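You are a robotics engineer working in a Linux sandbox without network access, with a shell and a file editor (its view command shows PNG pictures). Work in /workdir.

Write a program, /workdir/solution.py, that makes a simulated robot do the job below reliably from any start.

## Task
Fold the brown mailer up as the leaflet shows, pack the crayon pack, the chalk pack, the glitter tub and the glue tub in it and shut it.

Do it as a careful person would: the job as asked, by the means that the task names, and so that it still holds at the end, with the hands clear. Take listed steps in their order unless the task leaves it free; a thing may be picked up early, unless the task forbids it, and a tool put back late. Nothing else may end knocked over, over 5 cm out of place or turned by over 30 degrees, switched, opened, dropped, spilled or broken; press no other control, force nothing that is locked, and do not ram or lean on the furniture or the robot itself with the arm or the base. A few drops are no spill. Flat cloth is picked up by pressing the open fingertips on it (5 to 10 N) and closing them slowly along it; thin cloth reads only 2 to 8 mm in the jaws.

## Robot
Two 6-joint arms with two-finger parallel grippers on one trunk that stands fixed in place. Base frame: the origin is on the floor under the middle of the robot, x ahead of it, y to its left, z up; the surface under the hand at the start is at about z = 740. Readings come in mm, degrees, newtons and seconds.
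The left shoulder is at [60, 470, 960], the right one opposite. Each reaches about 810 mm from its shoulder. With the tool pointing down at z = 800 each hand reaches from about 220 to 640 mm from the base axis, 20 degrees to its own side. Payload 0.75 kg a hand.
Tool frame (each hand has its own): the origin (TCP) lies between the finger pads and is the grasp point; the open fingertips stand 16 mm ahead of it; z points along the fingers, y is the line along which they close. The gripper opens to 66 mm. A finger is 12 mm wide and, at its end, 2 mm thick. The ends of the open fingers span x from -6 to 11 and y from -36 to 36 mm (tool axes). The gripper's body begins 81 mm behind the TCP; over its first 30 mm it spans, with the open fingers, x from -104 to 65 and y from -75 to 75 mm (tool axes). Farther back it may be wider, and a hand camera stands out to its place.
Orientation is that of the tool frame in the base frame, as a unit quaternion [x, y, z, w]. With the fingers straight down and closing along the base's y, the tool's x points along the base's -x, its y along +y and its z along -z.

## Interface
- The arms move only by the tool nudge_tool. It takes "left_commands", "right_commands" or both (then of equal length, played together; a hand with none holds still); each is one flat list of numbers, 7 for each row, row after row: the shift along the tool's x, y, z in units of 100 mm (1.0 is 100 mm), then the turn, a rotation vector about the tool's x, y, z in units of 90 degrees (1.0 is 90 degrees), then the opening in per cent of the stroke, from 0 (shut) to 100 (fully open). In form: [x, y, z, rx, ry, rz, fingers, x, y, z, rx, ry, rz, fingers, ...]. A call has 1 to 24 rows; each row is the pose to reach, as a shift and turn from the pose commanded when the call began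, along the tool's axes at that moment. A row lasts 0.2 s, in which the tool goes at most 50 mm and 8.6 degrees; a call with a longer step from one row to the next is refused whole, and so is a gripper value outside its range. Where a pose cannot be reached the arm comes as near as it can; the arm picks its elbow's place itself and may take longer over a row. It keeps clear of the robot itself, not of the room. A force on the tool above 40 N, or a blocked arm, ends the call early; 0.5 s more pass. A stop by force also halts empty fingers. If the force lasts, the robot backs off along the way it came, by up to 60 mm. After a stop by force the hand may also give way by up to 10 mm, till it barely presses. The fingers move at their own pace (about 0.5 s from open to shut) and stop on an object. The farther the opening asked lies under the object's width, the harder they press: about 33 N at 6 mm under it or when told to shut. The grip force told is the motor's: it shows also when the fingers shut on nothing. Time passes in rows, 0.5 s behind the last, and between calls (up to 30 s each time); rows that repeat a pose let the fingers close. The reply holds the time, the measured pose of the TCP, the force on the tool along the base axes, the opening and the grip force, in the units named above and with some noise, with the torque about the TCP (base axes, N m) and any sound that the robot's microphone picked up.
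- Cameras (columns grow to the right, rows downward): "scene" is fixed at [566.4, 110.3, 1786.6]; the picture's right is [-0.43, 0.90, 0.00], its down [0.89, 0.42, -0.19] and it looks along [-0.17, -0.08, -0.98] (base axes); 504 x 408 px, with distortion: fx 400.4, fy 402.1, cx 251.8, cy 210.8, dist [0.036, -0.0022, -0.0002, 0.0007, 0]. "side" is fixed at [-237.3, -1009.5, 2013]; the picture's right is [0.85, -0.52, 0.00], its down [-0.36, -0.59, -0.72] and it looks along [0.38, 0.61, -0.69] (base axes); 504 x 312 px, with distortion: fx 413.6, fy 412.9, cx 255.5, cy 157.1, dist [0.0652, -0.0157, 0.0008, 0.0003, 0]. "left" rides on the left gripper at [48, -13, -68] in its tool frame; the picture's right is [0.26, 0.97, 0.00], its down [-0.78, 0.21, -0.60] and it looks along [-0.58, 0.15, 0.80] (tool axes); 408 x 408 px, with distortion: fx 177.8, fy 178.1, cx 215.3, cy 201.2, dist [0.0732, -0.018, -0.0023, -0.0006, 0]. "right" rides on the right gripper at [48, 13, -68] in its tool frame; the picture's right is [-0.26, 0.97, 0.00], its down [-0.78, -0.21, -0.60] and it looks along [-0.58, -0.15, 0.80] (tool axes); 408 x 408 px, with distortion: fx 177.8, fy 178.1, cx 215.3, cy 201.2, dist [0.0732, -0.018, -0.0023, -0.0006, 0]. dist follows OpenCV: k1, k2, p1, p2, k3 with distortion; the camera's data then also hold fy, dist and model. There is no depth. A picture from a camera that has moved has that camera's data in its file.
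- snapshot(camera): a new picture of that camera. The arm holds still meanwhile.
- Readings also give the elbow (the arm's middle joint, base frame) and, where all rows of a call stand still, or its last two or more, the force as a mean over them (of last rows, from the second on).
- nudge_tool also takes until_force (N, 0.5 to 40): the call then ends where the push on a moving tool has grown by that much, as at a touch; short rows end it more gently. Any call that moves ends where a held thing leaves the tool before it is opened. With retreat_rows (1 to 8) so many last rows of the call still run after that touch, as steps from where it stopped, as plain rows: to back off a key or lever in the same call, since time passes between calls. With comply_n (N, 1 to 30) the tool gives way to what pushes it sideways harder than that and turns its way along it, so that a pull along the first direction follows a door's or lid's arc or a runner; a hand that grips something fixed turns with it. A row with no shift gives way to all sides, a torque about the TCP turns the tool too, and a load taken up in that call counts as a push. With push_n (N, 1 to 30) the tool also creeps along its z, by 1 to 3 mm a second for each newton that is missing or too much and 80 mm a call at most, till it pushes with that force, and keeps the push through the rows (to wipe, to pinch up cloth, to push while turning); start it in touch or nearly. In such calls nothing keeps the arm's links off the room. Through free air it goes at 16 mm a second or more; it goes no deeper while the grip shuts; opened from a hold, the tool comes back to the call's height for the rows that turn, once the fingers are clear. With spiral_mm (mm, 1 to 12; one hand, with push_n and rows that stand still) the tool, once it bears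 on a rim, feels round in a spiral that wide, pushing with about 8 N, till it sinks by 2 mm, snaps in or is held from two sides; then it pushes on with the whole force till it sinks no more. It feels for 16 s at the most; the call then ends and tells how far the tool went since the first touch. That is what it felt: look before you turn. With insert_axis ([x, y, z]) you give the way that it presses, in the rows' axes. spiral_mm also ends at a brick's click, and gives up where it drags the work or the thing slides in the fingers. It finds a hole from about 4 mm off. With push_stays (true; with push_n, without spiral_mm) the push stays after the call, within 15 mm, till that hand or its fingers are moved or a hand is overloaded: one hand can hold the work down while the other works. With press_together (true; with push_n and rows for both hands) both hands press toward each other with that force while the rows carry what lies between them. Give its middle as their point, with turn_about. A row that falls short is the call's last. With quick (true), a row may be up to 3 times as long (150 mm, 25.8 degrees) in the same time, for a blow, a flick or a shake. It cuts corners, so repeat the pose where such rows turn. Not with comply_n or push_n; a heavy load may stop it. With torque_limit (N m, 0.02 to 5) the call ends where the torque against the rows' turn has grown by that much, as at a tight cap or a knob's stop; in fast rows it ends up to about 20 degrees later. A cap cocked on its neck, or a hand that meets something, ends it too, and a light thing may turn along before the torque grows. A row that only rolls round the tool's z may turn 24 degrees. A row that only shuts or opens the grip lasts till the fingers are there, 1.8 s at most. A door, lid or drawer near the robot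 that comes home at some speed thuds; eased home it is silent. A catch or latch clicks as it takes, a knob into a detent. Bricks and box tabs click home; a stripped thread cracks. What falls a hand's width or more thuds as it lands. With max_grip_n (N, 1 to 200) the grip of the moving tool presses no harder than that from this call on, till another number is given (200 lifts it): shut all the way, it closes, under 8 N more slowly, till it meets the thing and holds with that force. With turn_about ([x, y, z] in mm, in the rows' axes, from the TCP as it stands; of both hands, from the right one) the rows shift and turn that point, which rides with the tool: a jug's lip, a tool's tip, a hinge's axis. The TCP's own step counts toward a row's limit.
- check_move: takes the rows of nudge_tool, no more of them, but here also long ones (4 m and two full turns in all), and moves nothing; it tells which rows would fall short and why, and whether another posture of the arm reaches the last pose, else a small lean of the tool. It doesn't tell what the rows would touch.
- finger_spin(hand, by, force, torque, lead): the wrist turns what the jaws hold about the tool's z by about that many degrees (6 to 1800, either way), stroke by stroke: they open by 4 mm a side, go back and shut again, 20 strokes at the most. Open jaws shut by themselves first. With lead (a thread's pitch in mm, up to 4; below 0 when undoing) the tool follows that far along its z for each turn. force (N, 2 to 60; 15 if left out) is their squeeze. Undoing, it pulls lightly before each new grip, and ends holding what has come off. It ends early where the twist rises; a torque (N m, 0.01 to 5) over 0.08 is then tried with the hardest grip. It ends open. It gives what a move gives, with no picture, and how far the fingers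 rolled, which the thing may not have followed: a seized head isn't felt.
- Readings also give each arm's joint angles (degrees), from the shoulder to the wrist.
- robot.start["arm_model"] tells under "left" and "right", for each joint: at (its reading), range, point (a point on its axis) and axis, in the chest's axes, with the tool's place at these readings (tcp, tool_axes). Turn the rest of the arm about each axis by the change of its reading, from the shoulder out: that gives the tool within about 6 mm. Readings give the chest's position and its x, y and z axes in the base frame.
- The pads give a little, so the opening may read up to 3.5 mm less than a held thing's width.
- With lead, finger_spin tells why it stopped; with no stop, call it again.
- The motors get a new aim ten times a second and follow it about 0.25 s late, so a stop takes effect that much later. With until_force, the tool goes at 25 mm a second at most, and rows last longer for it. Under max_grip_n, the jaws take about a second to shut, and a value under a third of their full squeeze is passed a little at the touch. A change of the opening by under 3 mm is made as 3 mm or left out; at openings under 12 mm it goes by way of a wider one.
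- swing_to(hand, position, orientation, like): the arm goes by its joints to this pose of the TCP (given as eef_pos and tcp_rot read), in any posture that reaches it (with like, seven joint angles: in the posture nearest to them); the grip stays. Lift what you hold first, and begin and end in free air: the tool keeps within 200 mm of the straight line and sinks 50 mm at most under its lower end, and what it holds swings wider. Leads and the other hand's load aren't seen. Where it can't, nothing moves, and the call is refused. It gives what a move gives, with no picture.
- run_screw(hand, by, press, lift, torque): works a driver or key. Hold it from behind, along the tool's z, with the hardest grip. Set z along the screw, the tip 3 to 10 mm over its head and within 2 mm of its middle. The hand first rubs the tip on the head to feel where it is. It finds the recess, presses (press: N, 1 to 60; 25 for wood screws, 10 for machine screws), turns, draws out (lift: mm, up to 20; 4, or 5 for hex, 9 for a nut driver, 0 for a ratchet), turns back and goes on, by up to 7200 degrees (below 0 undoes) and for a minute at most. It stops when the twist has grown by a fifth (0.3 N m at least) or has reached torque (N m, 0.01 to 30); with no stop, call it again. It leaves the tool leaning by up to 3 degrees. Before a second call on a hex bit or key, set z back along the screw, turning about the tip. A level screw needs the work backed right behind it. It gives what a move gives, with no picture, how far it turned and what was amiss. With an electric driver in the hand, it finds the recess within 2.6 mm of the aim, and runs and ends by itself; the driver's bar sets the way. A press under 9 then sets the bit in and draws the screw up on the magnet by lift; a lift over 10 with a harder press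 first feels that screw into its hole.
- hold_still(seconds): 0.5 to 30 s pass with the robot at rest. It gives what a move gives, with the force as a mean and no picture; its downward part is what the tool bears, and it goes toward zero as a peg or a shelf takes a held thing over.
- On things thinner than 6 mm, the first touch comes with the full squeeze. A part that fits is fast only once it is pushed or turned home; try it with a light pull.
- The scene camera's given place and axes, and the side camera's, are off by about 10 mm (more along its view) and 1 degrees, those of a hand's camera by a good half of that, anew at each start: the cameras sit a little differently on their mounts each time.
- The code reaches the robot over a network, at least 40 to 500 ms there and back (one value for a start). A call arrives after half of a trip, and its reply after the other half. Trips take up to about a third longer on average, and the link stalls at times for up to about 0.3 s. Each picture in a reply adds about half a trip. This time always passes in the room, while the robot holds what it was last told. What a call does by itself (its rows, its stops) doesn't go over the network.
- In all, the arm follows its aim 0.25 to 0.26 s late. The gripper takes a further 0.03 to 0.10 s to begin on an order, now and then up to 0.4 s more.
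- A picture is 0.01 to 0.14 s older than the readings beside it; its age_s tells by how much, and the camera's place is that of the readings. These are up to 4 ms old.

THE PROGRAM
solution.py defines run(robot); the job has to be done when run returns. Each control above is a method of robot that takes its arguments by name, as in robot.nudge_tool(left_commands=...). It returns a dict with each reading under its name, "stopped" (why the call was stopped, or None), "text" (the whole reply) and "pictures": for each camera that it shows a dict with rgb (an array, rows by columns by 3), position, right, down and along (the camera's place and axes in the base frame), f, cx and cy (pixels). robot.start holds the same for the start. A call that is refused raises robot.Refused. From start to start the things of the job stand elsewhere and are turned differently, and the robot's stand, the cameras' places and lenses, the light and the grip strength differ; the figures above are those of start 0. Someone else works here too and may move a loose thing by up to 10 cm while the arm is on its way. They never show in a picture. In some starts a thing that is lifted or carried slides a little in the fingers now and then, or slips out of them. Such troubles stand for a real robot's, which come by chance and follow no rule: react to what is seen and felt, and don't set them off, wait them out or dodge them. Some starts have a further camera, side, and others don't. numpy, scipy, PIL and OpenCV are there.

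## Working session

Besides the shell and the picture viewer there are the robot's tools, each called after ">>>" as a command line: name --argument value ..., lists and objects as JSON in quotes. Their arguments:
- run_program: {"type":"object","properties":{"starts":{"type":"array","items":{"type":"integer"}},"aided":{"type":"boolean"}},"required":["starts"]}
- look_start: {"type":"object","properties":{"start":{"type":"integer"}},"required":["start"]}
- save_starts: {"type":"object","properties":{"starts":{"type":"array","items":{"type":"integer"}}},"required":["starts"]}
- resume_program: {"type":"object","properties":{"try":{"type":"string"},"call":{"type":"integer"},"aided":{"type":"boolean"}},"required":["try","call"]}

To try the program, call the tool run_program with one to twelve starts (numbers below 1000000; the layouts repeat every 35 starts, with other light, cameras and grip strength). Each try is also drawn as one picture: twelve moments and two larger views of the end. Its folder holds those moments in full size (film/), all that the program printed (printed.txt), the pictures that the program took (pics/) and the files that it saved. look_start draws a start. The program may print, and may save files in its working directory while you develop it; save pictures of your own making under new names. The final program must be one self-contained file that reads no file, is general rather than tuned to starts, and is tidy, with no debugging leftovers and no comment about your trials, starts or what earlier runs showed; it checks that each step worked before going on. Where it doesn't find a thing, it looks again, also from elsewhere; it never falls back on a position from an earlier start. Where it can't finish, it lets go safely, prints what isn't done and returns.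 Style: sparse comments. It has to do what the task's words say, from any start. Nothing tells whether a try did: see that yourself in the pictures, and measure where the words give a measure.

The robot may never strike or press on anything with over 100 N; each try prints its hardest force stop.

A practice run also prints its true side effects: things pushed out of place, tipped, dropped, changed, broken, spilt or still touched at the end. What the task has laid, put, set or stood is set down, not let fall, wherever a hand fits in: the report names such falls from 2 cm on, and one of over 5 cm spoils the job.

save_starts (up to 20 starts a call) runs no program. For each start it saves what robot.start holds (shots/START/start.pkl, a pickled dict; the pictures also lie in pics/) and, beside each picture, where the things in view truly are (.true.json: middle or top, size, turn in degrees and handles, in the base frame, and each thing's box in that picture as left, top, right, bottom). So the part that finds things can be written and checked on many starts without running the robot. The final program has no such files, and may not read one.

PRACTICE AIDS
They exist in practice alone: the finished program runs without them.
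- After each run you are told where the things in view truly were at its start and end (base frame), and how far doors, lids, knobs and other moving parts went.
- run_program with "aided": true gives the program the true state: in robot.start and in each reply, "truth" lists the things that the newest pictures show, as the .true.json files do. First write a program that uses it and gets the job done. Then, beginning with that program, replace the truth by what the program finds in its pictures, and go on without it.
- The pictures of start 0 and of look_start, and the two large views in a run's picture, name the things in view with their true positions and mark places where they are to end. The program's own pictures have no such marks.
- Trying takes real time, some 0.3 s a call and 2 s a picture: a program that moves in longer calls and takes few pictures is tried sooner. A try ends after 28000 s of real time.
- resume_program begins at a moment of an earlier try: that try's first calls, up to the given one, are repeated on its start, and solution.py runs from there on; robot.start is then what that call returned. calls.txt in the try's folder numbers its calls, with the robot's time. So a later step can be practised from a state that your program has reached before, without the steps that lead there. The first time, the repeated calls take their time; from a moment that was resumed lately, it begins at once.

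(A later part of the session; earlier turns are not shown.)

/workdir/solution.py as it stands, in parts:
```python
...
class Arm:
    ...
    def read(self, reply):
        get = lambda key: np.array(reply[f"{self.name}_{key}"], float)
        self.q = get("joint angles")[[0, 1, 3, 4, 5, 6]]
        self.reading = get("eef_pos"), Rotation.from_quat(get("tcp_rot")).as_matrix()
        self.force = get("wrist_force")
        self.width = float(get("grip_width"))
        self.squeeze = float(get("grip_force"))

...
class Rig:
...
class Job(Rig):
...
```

```bash
cd /workdir && cat src/pack.py src/goods.py src/main.py exp.py mk.sh; nproc
```

```text
# ---------------------------------------------------------------- packing

# Where each thing comes down in the mailer and where it is let go, as (u, v). The chalk pack nudges the crayon pack aside.
SLOTS = {"crayon pack": ((-44, 4), (-44, 4)), "chalk pack": ((14, 4), (-5, 4)),
         "glitter tub": ((47, 26), (47, 26)), "glue tub": ((47, -16), (47, -16))}
GRIP_DEPTH = 12


def in_mailer(job, thing):
    return np.all(np.abs(job.box.local(thing.foot)[:2]) < (90, 58))


def standing(job, thing, x, y, yaw):
    """The thing on what lies under a place: the mailer's floor, the tray or the table."""
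    there = thing.at(x, y, TABLE, yaw)
    return thing.at(x, y, job.box.z + 3 if in_mailer(job, there) else TABLE + 4 * (job.tray.distance(there.foot) < 0), yaw)


def in_slot(job, name, which, turn=0):
    return GOODS[name].at(*job.box(*SLOTS[name][which], 3), job.box.yaw + turn)


def grasp(thing, tilt, lift=0, width=None, along=0):
    """The hand across a thing's width, leaning along its length."""
    across, length = thing.axes[:, 0], thing.axes[:, 1]
    point = thing.foot + along * length + (thing.height - GRIP_DEPTH + lift) * UP
    return (*put(fingertip(), point, tool_axes(length * sin(tilt) - UP * cos(tilt), across)), width)


def carrying_way(job, start, end, tilt):
    """Low over the table and the other goods, and only higher near the mailer."""
    turn = wrap(end.yaw - start.yaw)
    n = int(max(np.linalg.norm(end.foot - start.foot) / 25, abs(turn) / 7)) + 2
    places = [start.at(*(start.foot + (end.foot - start.foot) * t), start.yaw + turn * t) for t in np.arange(n + 1) / n]
    near = [in_mailer(job, each) or job.box.distance(each.corners()) < 45 for each in places]
    return [grasp(each, tilt, TABLE + (78 if high else 38) - each.z) for each, high in zip(places, near)]


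def grasp_merit(job, arm, thing, tilt):
    poses = [grasp(thing, tilt, lift) for lift in (0, 40, 78)]
    room = min(arm.room(poses), 12)
    if room > 0 and job.box.distance(thing.corners()) < 160:
        body = np.vstack([p + BODY @ axes.T for p, axes, _ in poses])
        room = min(room, job.box.distance(body) - 1, 3 * job.box.distance(hand_points(poses[:1], thing.width + 6)) + 14)
    return room


def plan_transfer(job, arm, thing, goals):
    """The best (start, goal, tilt) for taking a thing to one of the goals, or None."""
    starts = [thing.at(*thing.foot, thing.yaw + turn) for turn in range(0, 360, 30 if thing.round else 180)]
    options = []
    for tilt in (0, 10, -10, 20, -20):
        merits = [[(grasp_merit(job, arm, each, tilt), each) for each in ends] for ends in (starts, goals)]
        options += [(min(a, b) - abs(tilt) / 10 - abs(wrap(goal.yaw - start.yaw)) / 90, start, goal, tilt)
                    for (a, start), (b, goal) in product(*merits) if min(a, b) > 2]
    options.sort(key=lambda option: -option[0])
    return next((option[1:] for option in options if arm.room(carrying_way(job, *option[1:])) > 1), None)


def plan_packing(job, name, thing):
    return plan_transfer(job, job.left, thing, [in_slot(job, name, 0, turn) for turn in (0, 180)])


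def plan_relay(job, name, thing):
    """A transfer by the right hand to a free place from which the left hand can pack the thing."""
    far = lambda place: max(np.linalg.norm(np.subtract(place, arm.shoulder[:2])) for arm in job.arms)
    for (x, y), yaw in product(sorted(product(range(280, 461, 20), range(-100, 141, 20)), key=far), (90, 0, 135, 45)):
        there = standing(job, thing, x, y, yaw)
        rim = [job.tray.distance(corner * [1, 1, 0]) for corner in there.corners()]
        others = [other.distance(there.corners()) for key, other in job.goods.items() if key != name]
        if min(rim) < 22 and max(rim) > -22 or min(others, default=99) < 30 or job.box.distance(there.corners()) < 35:
            continue
        plan = plan_transfer(job, job.right, thing, [there, there.at(*there.foot, yaw + 180)])
        if plan and not in_mailer(job, there) and plan_packing(job, name, there):
            return plan
    raise Failed("there is no place that both hands reach")


def seek(job, name):
    """Look for the goods from above; for the wanted one farther off and with the hands' cameras if need be."""
    job.aside(job.left)
    job.park(job.right)
    view = job.see()
    for key, kind in GOODS.items():
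        known = job.goods.pop(key, None)
        for near, reach in ((known, 30), (known or kind.at(*job.tray.foot, 0), 150), (kind.at(400, 0, TABLE, 0), 450)):
            found = near and find_good(view, key, near, reach)
            if found:
                job.goods[key] = standing(job, found, found.x, found.y, found.yaw)
                break
    for arm, (x, y) in ((job.left, job.box(0, 0)[:2]), (job.right, (400, -250)), (job.right, (340, -30))):
        if name not in job.goods:
            job.go(arm, (np.array([x, y, TABLE + 200]), rot(UP, 45 * arm.sign) @ DOWN, OPEN))
            found = find_good(job.view(arm), name, GOODS[name].at(x, y, TABLE + 2, 0), 260)
            if found:
                job.goods[name] = standing(job, found, found.x, found.y, found.yaw)
            job.park(arm)
    need(name in job.goods, f"the {name} is not to be seen")


def pick(job, arm, name, start, tilt):
    """Look at a thing from close by and take it. Returns it as taken, or None."""
    width = start.width + 9 if in_mailer(job, start) else OPEN
    job.go(arm, grasp(start, tilt, 75, width))
    found = find_good(job.view(arm), name, start, 24)
    if not found or abs(wrap(found.yaw - start.yaw)) > 20:
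        return None
    job.arrive(arm, [grasp(found, tilt, 22)], 1.5)
    job.move(arm, [grasp(found, tilt)], step=6)
    job.grip(arm, found.width - 8, rows=5, force=12)
    if abs(arm.width - found.width + 1) < 4.5:
        return found
    job.let_go(arm, 70, width)
    return None


def transfer(job, arm, name, start, goal, tilt):
    """Take a thing to its goal. Returns whether it got there."""
    thing = pick(job, arm, name, start, tilt)
    if not thing:
        return False
    holds = lambda: arm.width > thing.width - 6
    way, end, along = carrying_way(job, thing, goal, tilt), goal, 0
    try:
        job.move(arm, way[:1], step=15)
        if holds():
            job.move(arm, way[1:], step=28, turn=7, hold=2, free=True)
        if holds() and in_mailer(job, goal):
            turn, hanging = goal.yaw - job.box.yaw, goal.at(goal.x, goal.y, TABLE + 78, goal.yaw)
            job.goods[name], before = hanging, job.box
            found = find_good(job.see(arm), name, hanging, 20)
            need(job.box.apart(before) < 25, "the mailer has moved")
            along = (hanging.foot - found.foot) @ goal.axes[:, 1] if found else 0
            goal, end = in_slot(job, name, 0, turn), in_slot(job, name, 1, turn)
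            job.arrive(arm, [grasp(goal, tilt, lift, along=along) for lift in (75, 30)], 1.5)
        arrived = holds()
        if arrived:
            job.move(arm, [grasp(each, tilt, lift, along=along) for each, lift in ((goal, 4), (end, 3), (end, -1.5))], step=7, hold=2)
    except Failed:
        if holds():
            job.move(arm, way[::-1] + [grasp(thing, tilt, -1)], step=20, hold=2)
        raise
    p, axes = arm.aim
    job.move(arm, [(p, axes, thing.width + 6)] * 4 + [(p + 85 * UP, axes)], step=15, max_grip_n=200)
    job.goods[name] = end
    return arrived


def pack(job, name):
    release(job)
    for _ in range(5):
        seek(job, name)
        thing, slot = job.goods[name], in_slot(job, name, 1)
        if np.linalg.norm(thing.corners()[:, None] - slot.corners(), axis=2).min(1).max() < 13:
            return
        plan = plan_packing(job, name, thing)
        if not plan and in_mailer(job, thing):
            return
        if not plan:
            arrived = transfer(job, job.right, name, *plan_relay(job, name, thing))
            job.park(job.right)
            plan = arrived and plan_packing(job, name, job.goods[name])
        if plan:
            transfer(job, job.left, name, *plan)
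    seek(job, name)
    need(in_mailer(job, job.goods[name]), f"the {name} did not get into the mailer")


# ---------------------------------------------------------------- the tray and the goods

def oblong(width, length):
    return np.array(mirrored([(width / 2, -length / 2), (width / 2, length / 2)]))


class Thing:
    """An upright prism; yaw is the heading of its outline's first axis and z the height of its foot."""

    def __init__(self, outline, height, x, y, yaw, z=TABLE):
        self.outline, self.height, self.x, self.y, self.yaw, self.z = outline, height, x, y, yaw, z
        self.axes, self.foot = rot(UP, yaw), np.array([x, y, z], float)
        self.width, self.round = np.ptp(outline[:, 0]), len(outline) > 4

    def at(self, x, y, z, yaw):
        return Thing(self.outline, self.height, x, y, yaw, z)

    def corners(self, grown=1.0):
        ring = self.foot + grown * self.outline @ self.axes.T[:2]
        return np.vstack([ring, ring + self.height * UP])

    def distance(self, points):
        local, (corner, _, normal, _) = (np.atleast_2d(points) - self.foot) @ self.axes, panel_sides(self.outline)
        beside = (local[:, :2] @ normal.T - dot(corner, normal)).max(1)
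        return np.maximum(beside, local[:, 2] - self.height).min()


def find_tray(view):
    cool = np.clip((view.white[0] - view.warmth - 0.11) / 0.06, -1, 1) * (view.light > 0.3 * view.white[1])
    match = lambda *where: match_flat(view, cool.astype(np.float32), [oblong(180, 220)], TABLE + 12, *where)
    (x, y, yaw), _ = match(range(0, 180, 6), (420, -150), 400)
    place, score = match(np.arange(-4, 5) + yaw, (x, y), 12, 2.0)
    if score < 0.25:
        raise Failed("the tray is not to be seen")
    return Thing(oblong(180, 220), 13, *place)


PACK = Thing(oblong(44, 82), 18, 0, 0, 0)
TUB = Thing(np.array([(19 * cos(a), 19 * sin(a)) for a in range(0, 360, 15)]), 25, 0, 0, 0)
GOODS = {"crayon pack": PACK, "chalk pack": PACK, "glitter tub": TUB, "glue tub": TUB}


def colour_map(view, name):
    """1 where a view has this thing's colour, -1 where it has another and 0 where it is dark."""
    warmth, green, lit = view.warmth - view.white[0], view.green, view.light > 0.3 * view.white[1]
    if name == "crayon pack":
        likeness = np.minimum((warmth - 0.8) / 0.2, (green - 0.25) / 0.08)
    elif name == "chalk pack":
        likeness = np.minimum((-warmth - 0.28) / 0.12, (green - 0.16) / 0.06)
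    elif name == "glitter tub":
        likeness = (-green - 0.28) / 0.12
    else:
        around = cv2.medianBlur(np.uint8(np.where(lit, view.light, view.white[1])), 151 if view.arm else 41)
        likeness = np.minimum((view.light / (around + 1.0) - 1.07) / 0.04, (0.13 - np.hypot(warmth, green)) / 0.04)
    return np.float32(np.clip(likeness, -1, 1) * lit)


def find_good(view, name, near, reach):
    """The thing as a view shows it within reach of where it is expected, or None."""
    image, (x, y, yaw) = colour_map(view, name), (near.x, near.y, near.yaw)
    for turns, reach, scale, band in ((range(-90, 90, 10), reach, 2.0, 3), (range(-7, 8), 6, 1.0, 5)):
        (x, y, yaw), score = match_flat(view, image, [near.outline], near.z + near.height, yaw + np.array([0] if near.round else turns),
                                        np.array([x, y]), reach, scale, band, near.height)
    return near.at(x, y, near.z, yaw) if score > 0.3 else None


# ---------------------------------------------------------------- the whole job

def held_at(station, hold, step, *arguments):
    """A step that needs the mailer at a station, held by the right hand."""
    def whole(job):
        bring(job, station)
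        hold(job)
        step(job, *arguments)
    return whole


def pin_left(job):
    pin(job, -1)


STEPS = (
    ("finding the mailer", Job.survey),
    ("the front wall", fold_front),
    ("raising the tuck flap", lift_tuck),
    ("the back wall", fold_back),
    ("raising the right inner wall", held_at(RIGHT_OUT, pin_left, prise, ("inner", 1), 11, 42, -10)),
    ("the right front ear", held_at(RIGHT_OUT, pin_left, push_ear, ("front ear", 1))),
    ("the right back ear", held_at(RIGHT_OUT, pin_left, push_ear, ("back ear", 1))),
    ("the right outer wall", held_at(RIGHT_OUT, pin_left, raise_side, 1, 0)),
    ("rolling the right wall", held_at(RIGHT_OUT, prop, roll_side, 1, 6)),
    ("locking the right wall", held_at(RIGHT_OUT, prop, lock_side, 1)),
    ("the right wing", held_at(RIGHT_OUT, prop, fold_wing, 1, 120, (45,))),
    ("leaning the lid back", held_at(LEFT_OUT, saddle, lean_lid)),
    ("the left front ear", held_at(LEFT_OUT, saddle, squeeze, ("front ear", -1), -105.5, (-32, -40), 27)),
    ("the left back ear", held_at(LEFT_OUT, saddle, squeeze, ("back ear", -1), 106.5, (20, 26, 32), 27)),
    ("the left outer wall", held_at(LEFT_OUT, saddle, raise_side, -1, -22)),
    ("rolling the left wall", held_at(LEFT_OUT, saddle, roll_side, -1, 2)),
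    ("locking the left wall", held_at(LEFT_OUT, saddle, lock_side, -1)),
    ("the tuck flap", held_at(LEFT_OUT, saddle, swivel, "tuck", -64, (-70,), 40, 134)),
    ("the left wing", held_at(LEFT_OUT, saddle, fold_wing, -1, 112, (30, 38, 45))),
    *((f"packing the {name}", partial(pack, name=name)) for name in GOODS),
    ("shutting the lid", shut),
)


def withdraw(job):
    """Ease both hands off whatever they touch and take them out of the way."""
    job.held = None
    for arm in job.arms:
        for back in (70, 35, 0):
            try:
                arm.restart()
                job.let_go(arm, back, min(OPEN, arm.width + 14))
                job.park(arm, CLEAR)
                job.anchor(arm)
                break
            except Failed:
                continue


def attempt(job, name, step):
    for again in range(4):
        try:
            if again and job.tray:
                job.see()
            step(job)
            return True
        except (Failed, job.robot.Refused) as problem:
            print(f"{name}: {problem}")
            withdraw(job)
    return False


def run(robot):
    job = Job(robot)
    for index, (name, step) in enumerate(STEPS):
        if not attempt(job, name, step):
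            print("Not done:", ", ".join(name for name, _ in STEPS[index:]))
            return
    withdraw(job)
TRIES, LAST = 2, "the back wall"
#!/bin/bash
# mk.sh [exp.py] : dev build;  mk.sh final : tidy build
cd /workdir; P="src/core.py src/see.py src/goods.py src/task.py src/prim.py $(ls src/pack.py 2>/dev/null) src/main.py"
if [ "$1" = final ]; then cat $P > solution.py; else cat $P src/dev.py ${1:-exp.py} > solution.py; fi
python3 -c "import ast;ast.parse(open('/workdir/solution.py').read())"
2
```

```bash
cd /workdir && cat src/dev.py dry.py
```

```text
# ================================================================ DEV
import pickle, glob, os, time, traceback, sys
np.set_printoptions(precision=1, suppress=True, linewidth=170)
SHORT = lambda k: ''.join(w[0] for w in k[13:].split())
FULL = {}
for _k in NAMES[1:]:
    _side, _n = ('', _k) if isinstance(_k, str) else ('right ' if _k[1] > 0 else 'left ', _k[0])
    FULL[_k] = 'brown mailer ' + _side + {'front': 'front wall', 'back': 'back wall', 'tuck': 'tuck flap', 'outer': 'outer wall', 'top': 'wall top', 'inner': 'inner wall', 'wing': 'lid wing'}.get(_n, _n)


def note(*a):
    with open('log.txt', 'a') as f: print(*a, file=f)


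def caller(skip=('see', 'begin', 'move', 'grip', 'arrive', 'go', 'logged_see', 'logged_move', 'caller', 'need', 'let_go', 'bear_on', 'logged_need')):
    f = sys._getframe(1)
    while f.f_code.co_name in skip: f = f.f_back
    return f.f_code.co_name


class Spy:
    def __init__(s, robot):
        s.robot, s.start, s.Refused, s.n, s.last = robot, robot.start, robot.Refused, 0, robot.start
        s.truth = {t['name']: t for t in robot.start.get('truth', [])}
        s.fresh = set(s.truth)

    def __getattr__(s, name):
        def call(**kw):
            r = getattr(s.robot, name)(**kw)
            s.n += 1
            if 'left_eef_pos' in r: s.last = r
            if name == 'snapshot':
                s.truth.update({t['name']: t for t in r.get('truth', [])}); s.fresh |= {t['name'] for t in r.get('truth', [])}
            else: s.fresh = set()
            if r.get('stopped'): note('  STOP', s.n, r['stopped'][:110])
            for line in r['text'].split('\n'):
                if not line.startswith(('clock', 'left_', 'right_', 'chest', 'left joints', 'right joints', 'taken', 'stopped in', 'stops so far', 'every row')):
                    note('  TXT', s.n, line[:200])
            return r
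        return call


def freeze(x):
    if isinstance(x, (Mailer, Thing)): return ('@' + type(x).__name__, dict(vars(x)))
    if isinstance(x, dict): return {k: freeze(v) for k, v in x.items()}
    return x


def thaw(x):
    if isinstance(x, tuple) and len(x) == 2 and isinstance(x[0], str) and x[0][0] == '@':
        o = object.__new__(globals()[x[0][1:]]); vars(o).update(x[1]); return o
    if isinstance(x, tuple) and len(x) and isinstance(x[0], str) and x[0] == 'Mailer': return Mailer(*x[1:])
    if isinstance(x, dict): return {k: thaw(v) for k, v in x.items()}
    return x


def ckpt(job, tag):
    spy = job.robot
    job.nudge(job.left, [(*job.left.sent, job.left.opening)])
    st = dict(job={k: freeze(v) for k, v in vars(job).items() if k not in ('robot', 'left', 'right', 'arms')},
              arms=[dict(vars(a)) for a in job.arms], n=spy.n, tag=tag, truth=spy.truth)
    pickle.dump(st, open('ck_%09.2f_%d.pkl' % (spy.last['clock'], sum(spy.last['left_eef_pos'])), 'wb'))
    note('CKPT', tag, '| call', spy.n, 't %.0f' % spy.last['clock'], 'real %.0f' % (time.time() - T0))


def restore(robot):
    spy = Spy(robot)
    job = Job(spy)
    if robot.start['clock'] < 1: return job, None
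    near = lambda f: abs(float(os.path.basename(f).split('_')[1]) - robot.start['clock'])
    sts = [pickle.load(open(f, 'rb')) for f in sorted(glob.glob('/workdir/runs/*/ck_*.pkl'))[::-1] if near(f) < 3]
    gap = lambda st: sum(np.abs(d['reading'][0] - a.reading[0]).sum() for d, a in zip(st['arms'], job.arms))
    st = min(sts, key=gap)
    note('resumed', st['tag'], 'gap %.1f' % gap(st))
    vars(job).update({k: thaw(v) for k, v in st['job'].items()})
    for a, d in zip(job.arms, st['arms']):
        vars(a).update(d); a.read(robot.start)
        if not a.load.any(): a.adrift = True
    spy.n = st['n']; spy.truth = {**st['truth'], **spy.truth}
    return job, st['tag']


def state(job, worked=()):
    spy, m = job.robot, job.box
    if 'brown mailer' not in spy.fresh: return '(%.0f %.0f %.0f) ' % (m.x, m.y, m.yaw) + ' '.join('%s=%.0f' % (SHORT(FULL[k]), m.angles[k]) for k in worked)
    t = spy.truth['brown mailer']
    s = '(%.0f %.0f %.0f%s) d %.0f %.0f %.1f z%.1f ' % (*t['centre'][:2], t['yaw'], ' t%d' % t['tilt'] if t['tilt'] else '', m.x - t['centre'][0], m.y - t['centre'][1], wrap(m.yaw - t['yaw']), m.z - TABLE)
    last = vars(spy).setdefault('shown', {})
    for k, f in FULL.items():
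        if f in spy.fresh:
            now = spy.truth[f]['now']; err = m.angles[k] - now
            if k in worked or abs(now - last.get(k, (0, 0))[0]) > 2.5 or abs(err - last.get(k, (0, 0))[1]) > 5:
                s += '%s=%.0f%s ' % (SHORT(f), now, '%+.0f' % err if abs(err) > 2.5 else ''); last[k] = now, err
    return s


def truth(job, *cams, tag=''):
    for c in cams or ('scene',): job.view(getattr(job, c, None))
    note(job.robot.n, 'T', tag, state(job))


def show(job, arm, tag='', side=0):
    p, axes = arm.pose
    note(job.robot.n, tag, arm.name[0], 'tip', job.box.local(arm.tip(side)), 'err', (p - arm.aim[0]) @ job.box.axes, 'f', arm.force @ job.box.axes, 'w', arm.width)


LOG, MOVES, T0 = [], [], time.time()
_view, _see, _move = _find = find_good
def find_good(view, name, near, reach):
    t = _find(view, name, near, reach); T = [e for e in LOG[-3:] if e['picture'] is view.picture][-1]['truth'].get(name)
    note(' ', 'find', name[:5], view.arm.name[0] if view.arm else 's', t and '(%.0f %.0f %.0f)' % (t.x, t.y, t.yaw),
         T and (t and 'd %.0f %.0f %.0f %.0f' % (*(t.foot + UP * t.height / 2 - T['centre']), 0 if t.round else wrap(t.yaw - T['yaw'], 180)) or T['centre']), T and T['tilt'] or '')
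    return t


Job.view, Job.see, Rig.move


def logged_view(job, arm=None):
    view = _view(job, arm); spy = job.robot
    LOG.append(dict(n=spy.n, cam=arm.name if arm else 'scene', picture=view.picture, pose=view.pose, box=freeze(job.box), white=view.white,
                    truth={k: spy.truth[k] for k in spy.fresh}, arms=[(a.pose, a.width) for a in job.arms]))
    job.robot.__dict__.setdefault('views', []).append(view); del job.robot.views[:-2]
    return view


def logged_see(job, arm=None):
    worked = dict(job.doubts)
    try: return _see(job, arm)
    finally:
        LOG[-1].update(worked=worked, fit=freeze(job.box), paired=bool(arm))
        note(job.robot.n, caller(), state(job, worked), '|', ' '.join('%.2f' % v.agreement(job.box) for v in job.robot.views[-1 - bool(arm):]))


def logged_move(job, arm, way, *a, **kw):
    try: _move(job, arm, way, *a, **kw)
    finally:
        MOVES.append(dict(n=job.robot.n, who=caller(), arm=arm.name, f=arm.force, aim=arm.aim, pose=arm.pose, load=arm.load, width=arm.width, opening=arm.opening, squeeze=arm.squeeze, box=freeze(job.box)))


_find = find_good
def find_good(view, name, near, reach):
    t = _find(view, name, near, reach); T = [e for e in LOG[-3:] if e['picture'] is view.picture][-1]['truth'].get(name)
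    note(' ', 'find', name[:5], view.arm.name[0] if view.arm else 's', t and '(%.0f %.0f %.0f)' % (t.x, t.y, t.yaw),
         T and (t and 'd %.0f %.0f %.0f %.0f' % (*(t.foot + UP * t.height / 2 - T['centre']), 0 if t.round else wrap(t.yaw - T['yaw'], 180)) or T['centre']), T and T['tilt'] or '')
    return t


Job.view, Job.see, Rig.move = logged_view, logged_see, logged_move


def run(robot):
    job, tag = restore(robot)
    names = [n for n, _ in STEPS]
    try:
        if 'experiment' in globals(): experiment(job, tag)
        for name, step in STEPS[names.index(tag) + 1 if tag in names else 0:]:
            for again in range(TRIES):
                try:
                    if again and job.tray: job.see()
                    step(job); break
                except (Failed, robot.Refused) as problem:
                    note('FAILED', job.robot.n, name, ':', problem, [f.name for f in traceback.extract_tb(sys.exc_info()[2])][1:])
                    if again + 1 < TRIES: withdraw(job)
                    if job.box: truth(job, 'left', 'scene')
            else:
                print('gave up:', name); break
            ckpt(job, name)
            if name == LAST: break
        else:
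            withdraw(job); print('all done')
    except Exception:
        print(traceback.format_exc()[-900:]); note(traceback.format_exc())
    pickle.dump(LOG, open('log.pkl', 'wb')); pickle.dump(MOVES, open('moves.pkl', 'wb'))
# kinematic dry run: python3 dry.py [layouts]
import sys,pickle,json,glob,time,traceback,os
P="src/core.py src/see.py src/goods.py src/task.py src/prim.py src/pack.py src/main.py".split()
exec(''.join(open(p).read() for p in P if os.path.exists(p)))
np.set_printoptions(precision=0,suppress=True)
def layout(n):
    T={}
    for f in glob.glob(f'shots/{n}/pics/*.true.json'):
        for t in json.load(open(f))['things']: T[t['name']]=t
    return T
class Fake:
    Refused=KeyError
    def __init__(s,n):
        s.start=pickle.load(open('shots/%d/start.pkl'%n,'rb')); s.r={k:v for k,v in s.start.items() if k!='pictures'}; s.rows=0; s.calls=0
        s.arm={k:Arm(k,s.start) for k in ('left','right')}; s.pose={k:a.reading for k,a in s.arm.items()}; s.r.update(stopped=None,text='click'); s.trace=[]
    def nudge_tool(s,**kw):
        s.calls+=1
        for k in ('left','right'):
            if k+'_commands' in kw:
                rows=np.reshape(kw[k+'_commands'],(-1,7)); s.rows+=len(rows)+2.5; p0,a0=s.pose[k]
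                assert len(rows)<=24 and rows[:,6].max()<=100.001 and rows[:,6].min()>=0
                for r in rows:
                    p,a=p0+a0@r[:3]*100,a0@spin(r[3:6]*90)
                s.pose[k]=p,a; q=s.arm[k].inverse(p,a)
                if q is None: q=s.arm[k].inverse(p+5*unit(s.arm[k].shoulder-p),a)
                s.r.update({k+'_eef_pos':p,k+'_tcp_rot':Rotation.from_matrix(a).as_quat(),k+'_joint angles':[*q[:2],0,*q[2:]],k+'_grip_width':(r[6]*.66+7 if round(r[6]*.66) in (30,36) else max(r[6]*.66,2)) if abs(r[6]*.66-20)>.01 else 38,k+'_wrist_force':[0,0,12]})
        return s.r
    def swing_to(s,**kw): return s.r
TRACE=[]
_cmd=Arm.commands
def cmd(a,rows):
    TRACE.extend((a.name,*r[:3]) for r in rows); return _cmd(a,rows)
Arm.commands=cmd
need=lambda *a:None
Arm.learn_lag=lambda *a:None
LOOKS=[0]
def see(job,arm=None): LOOKS[0]+=1+bool(arm)
Job.view=lambda job,arm=None:None
REAL={}
def find_good(view,name,near,reach): return near if reach<25 else REAL[name]
_tr=transfer
def transfer(job,arm,name,start,goal,tilt):
    INFO.append('%s%s(%.0f %.0f %.0f t%d)'%(name[:3],arm.name[0],goal.x,goal.y,wrap(goal.yaw),tilt) if arm is job.right else '%s t%d'%(name[:3],tilt)); r=_tr(job,arm,name,start,goal,tilt); REAL[name]=job.goods[name]; return r
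INFO=[]
Job.see=see
_merit=Job.merit; BEST=[]
def merit(job,*a):
    m=_merit(job,*a); BEST.append(m); return m
Job.merit=merit
_begin=Job.begin; LOW=[]
def begin(job,arm,way,*c,**k):
    BEST.clear(); out=_begin(job,arm,way,*c,**k); m=_merit(job,arm,out,k.get('shape',{}))
    if m<THR: LOW.append('%s:%.0f'%(sys._getframe(1).f_code.co_name,m))
    return out
Job.begin=begin
THR=1; FIRST=1
def dry(n,verbose=False):
    T=layout(n); robot=Fake(n); job=Job(robot); LOOKS[0]=0; LOW.clear(); TRACE.clear(); job.T=T
    for a in job.arms: a.lag[:]=0; job.park(a,CLEAR)
    m=T['brown mailer']; job.box=Mailer(*m['centre'][:2],m['yaw'])
    t=T.get('goods tray')
    if t: job.tray=Thing(oblong(180,220),13,*t['centre'][:2],t['yaw'])
    else:
        it=[T[k] for k in T if 'pack' in k or 'tub' in k]; job.tray=find_tray(View(robot.start['pictures']['scene']))
    goods=[Thing(oblong(*t['size'][:2]),t['size'][2],*t['centre'][:2],t['yaw'],744) for k,t in T.items() if 'pack' in k or 'tub' in k]
    out=[]; INFO.clear(); REAL.update({k:GOODS[k].at(*T[k]['centre'][:2],744,T[k]['yaw']) for k in GOODS})
    if 'setup' in globals(): setup(job)
    for name,step in STEPS[FIRST:]:
        r0=robot.rows; k0=len(TRACE); t0=time.time()
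        try: step(job)
        except Failed as e: out.append('FAIL %s: %s %s'%(name,e,[f.name for f in traceback.extract_tb(sys.exc_info()[2])][1:])); break
        tr=TRACE[k0:]
        if tr and not job.goods:
            pts=np.vstack([hand_points([(p,a)],w) for k,p,a,w in tr if p[2]<850] or [np.zeros((1,3))])
            g=min(t.distance(pts) for t in goods+[job.tray])
            if g<8: out.append('%s y%.0f: goods %.0f'%(name[-14:],job.box.y,g))
        if verbose: print('%-30s %4.0fs cpu %.1f'%(name,(robot.rows-r0)*.2,time.time()-t0),'box %.0f %.0f %.0f'%(job.box.x,job.box.y,job.box.yaw))
    print(n,'t %.0f calls %d looks %d'%(robot.rows*.2,robot.calls,LOOKS[0]),LOW,out,*INFO)
    return job
if 'pack' in sys.argv:
    sys.argv.remove('pack'); FIRST=-5
    def setup(job):
        a=dict.fromkeys(NAMES,90.); a.update({'floor':0,'lid':-27,'tuck':70,('wing',1):95,('wing',-1):95}); job.box=job.kept_clear(Mailer(*LEFT_OUT,a))
if __name__=='__main__':
    ns=list(map(int,sys.argv[1:])) or range(35)
    for n in ns: dry(n,len(ns)==1)
```

```bash
cd /workdir && python3 - <<'E'
s=open('src/dev.py').read()
a=s.index("_view, _see, _move = _find = find_good"); b=s.index("Job.view, Job.see, Rig.move\n")
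s=s[:a]+"_view, _see, _move = "+s[b:]
open('src/dev.py','w').write(s)
E
grep -n "_view, _see" src/dev.py; echo 'TRIES, LAST = 2, None' > exp.py; ./mk.sh; python3 -c "
import solution"; (timeout 500 python3 dry.py pack $(seq 0 2 34) > tmp/d0.txt 2>&1 &  timeout 500 python3 dry.py pack $(seq 1 2 34) > tmp/d1.txt 2>&1; wait); cat tmp/d0.txt tmp/d1.txt | cut -c1-260
```

```text
110:_view, _see, _move = Job.view, Job.see, Rig.move
0 t 278 calls 111 looks 20 [] [] crar(280 0 90 t0) cra t10 char(280 0 90 t0) cha t10 glir(280 0 -90 t0) gli t20 glur(280 0 -90 t0) glu t0
2 t 276 calls 111 looks 20 [] [] crar(280 0 -90 t0) cra t10 char(280 0 90 t0) cha t10 glir(280 0 -90 t0) gli t20 glur(280 0 90 t0) glu t0
4 t 250 calls 99 looks 20 [] [] crar(280 0 90 t0) cra t10 char(280 0 90 t0) cha t10 glir(280 0 -90 t0) gli t20 glu t20
6 t 280 calls 111 looks 20 [] [] crar(280 0 -90 t0) cra t10 char(280 0 -90 t0) cha t10 glir(280 0 -90 t0) gli t20 glur(280 0 -90 t0) glu t0
8 t 272 calls 108 looks 20 [] [] crar(280 0 90 t0) cra t10 char(280 0 90 t0) cha t10 glir(280 0 90 t0) gli t20 glur(280 0 90 t0) glu t0
10 t 275 calls 111 looks 20 [] [] crar(280 0 90 t0) cra t10 char(280 0 90 t0) cha t10 glir(280 0 -90 t0) gli t20 glur(280 0 -90 t0) glu t0
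12 t 274 calls 110 looks 20 [] [] crar(280 0 90 t0) cra t10 char(280 0 90 t0) cha t10 glir(280 0 -90 t0) gli t20 glur(280 0 -90 t0) glu t0
14 t 13 calls 5 looks 1 [] ["FAIL packing the crayon pack: there is no place that both hands reach ['pack', 'plan_relay']"]
16 t 274 calls 109 looks 20 [] [] crar(280 0 90 t0) cra t10 char(280 0 90 t0) cha t10 glir(280 0 90 t0) gli t20 glur(280 0 90 t0) glu t0
18 t 275 calls 111 looks 20 [] [] crar(280 0 90 t0) cra t10 char(280 0 90 t0) cha t10 glir(280 0 -90 t0) gli t20 glur(280 0 -90 t0) glu t0
20 t 277 calls 110 looks 20 [] [] crar(280 0 90 t0) cra t10 char(280 0 90 t0) cha t10 glir(280 0 -90 t0) gli t20 glur(280 0 -90 t0) glu t0
22 t 276 calls 111 looks 20 [] [] crar(280 0 90 t0) cra t10 char(280 0 90 t0) cha t10 glir(280 0 -90 t0) gli t20 glur(280 0 -90 t0) glu t0
24 t 271 calls 108 looks 20 [] [] crar(280 0 90 t0) cra t10 char(280 0 90 t0) cha t10 glir(280 0 90 t0) gli t20 glur(280 0 90 t0) glu t0
26 t 246 calls 100 looks 20 [] [] cra t0 char(320 -40 90 t0) cha t0 glir(300 -40 90 t0) gli t10 glur(300 -40 90 t0) glu t0
28 t 277 calls 111 looks 20 [] [] crar(280 0 90 t0) cra t10 char(280 0 90 t0) cha t10 glir(280 0 -90 t0) gli t20 glur(280 0 -90 t0) glu t0
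30 t 276 calls 110 looks 20 [] [] crar(280 0 90 t0) cra t10 char(280 0 90 t0) cha t10 glir(280 0 -90 t0) gli t20 glur(280 0 -90 t0) glu t0
32 t 284 calls 113 looks 20 [] [] crar(280 0 -90 t-20) cra t10 char(280 0 -90 t0) cha t10 glir(280 0 -90 t0) gli t20 glur(280 0 -90 t0) glu t0
34 t 270 calls 109 looks 20 [] [] crar(280 0 90 t0) cra t10 char(280 0 90 t0) cha t10 glir(280 0 90 t0) gli t20 glur(280 0 90 t0) glu t0
1 t 273 calls 108 looks 20 [] [] crar(280 0 90 t0) cra t10 char(280 0 90 t0) cha t10 glir(280 0 90 t0) gli t20 glur(280 0 90 t0) glu t0
3 t 277 calls 110 looks 20 [] [] crar(280 0 90 t0) cra t10 char(280 0 90 t0) cha t10 glir(280 0 -90 t0) gli t20 glur(280 0 -90 t0) glu t0
5 t 282 calls 112 looks 20 [] [] crar(280 0 -90 t0) cra t10 char(280 0 -90 t0) cha t10 glir(280 0 -90 t0) gli t20 glur(280 0 -90 t0) glu t0
7 t 273 calls 108 looks 20 [] [] crar(280 0 90 t0) cra t10 char(280 0 90 t0) cha t10 glir(280 0 90 t0) gli t20 glur(280 0 90 t0) glu t0
9 t 272 calls 109 looks 20 [] [] crar(280 0 90 t0) cra t10 char(280 0 90 t0) cha t10 glir(280 0 90 t0) gli t20 glur(280 0 90 t0) glu t0
11 t 273 calls 108 looks 20 [] [] crar(280 0 90 t0) cra t10 char(280 0 90 t0) cha t10 glir(280 0 90 t0) gli t20 glur(280 0 90 t0) glu t0
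13 t 273 calls 108 looks 20 [] [] crar(280 0 90 t0) cra t10 char(280 0 90 t0) cha t10 glir(280 0 90 t0) gli t20 glur(280 0 90 t0) glu t0
15 t 275 calls 110 looks 20 [] [] crar(280 0 90 t0) cra t10 char(280 0 90 t0) cha t10 glir(280 0 -90 t0) gli t20 glur(280 0 -90 t0) glu t0
17 t 220 calls 90 looks 20 [] [] cra t0 char(280 0 0 t20) cha t10 gli t20 glur(280 0 90 t0) glu t0
19 t 271 calls 108 looks 20 [] [] crar(280 0 90 t0) cra t10 char(280 0 90 t0) cha t10 glir(280 0 90 t0) gli t20 glur(280 0 90 t0) glu t0
21 t 272 calls 108 looks 20 [] [] crar(280 0 90 t0) cra t10 char(280 0 90 t0) cha t10 glir(280 0 90 t0) gli t20 glur(280 0 90 t0) glu t0
23 t 241 calls 98 looks 20 [] [] crar(280 0 135 t0) cra t0 char(280 0 135 t0) cha t0 glir(280 0 -90 t0) gli t20 glu t-20
25 t 276 calls 109 looks 20 [] [] crar(280 0 90 t0) cra t10 char(280 0 90 t0) cha t10 glir(280 0 90 t0) gli t20 glur(280 0 -90 t0) glu t0
27 t 280 calls 111 looks 20 [] [] crar(280 0 -90 t0) cra t10 char(280 0 -90 t0) cha t10 glir(280 0 -90 t0) gli t20 glur(280 0 -90 t0) glu t0
29 t 271 calls 109 looks 20 [] [] crar(280 0 90 t0) cra t10 char(280 0 90 t0) cha t10 glir(280 0 90 t0) gli t20 glur(280 0 90 t0) glu t0
31 t 272 calls 108 looks 20 [] [] crar(280 0 90 t0) cra t10 char(280 0 90 t0) cha t10 glir(280 0 90 t0) gli t20 glur(280 0 90 t0) glu t0
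33 t 279 calls 112 looks 20 [] [] crar(280 0 90 t10) cra t10 char(280 0 90 t20) cha t10 glir(280 0 90 t0) gli t20 glur(280 0 90 t-10) glu t0
```

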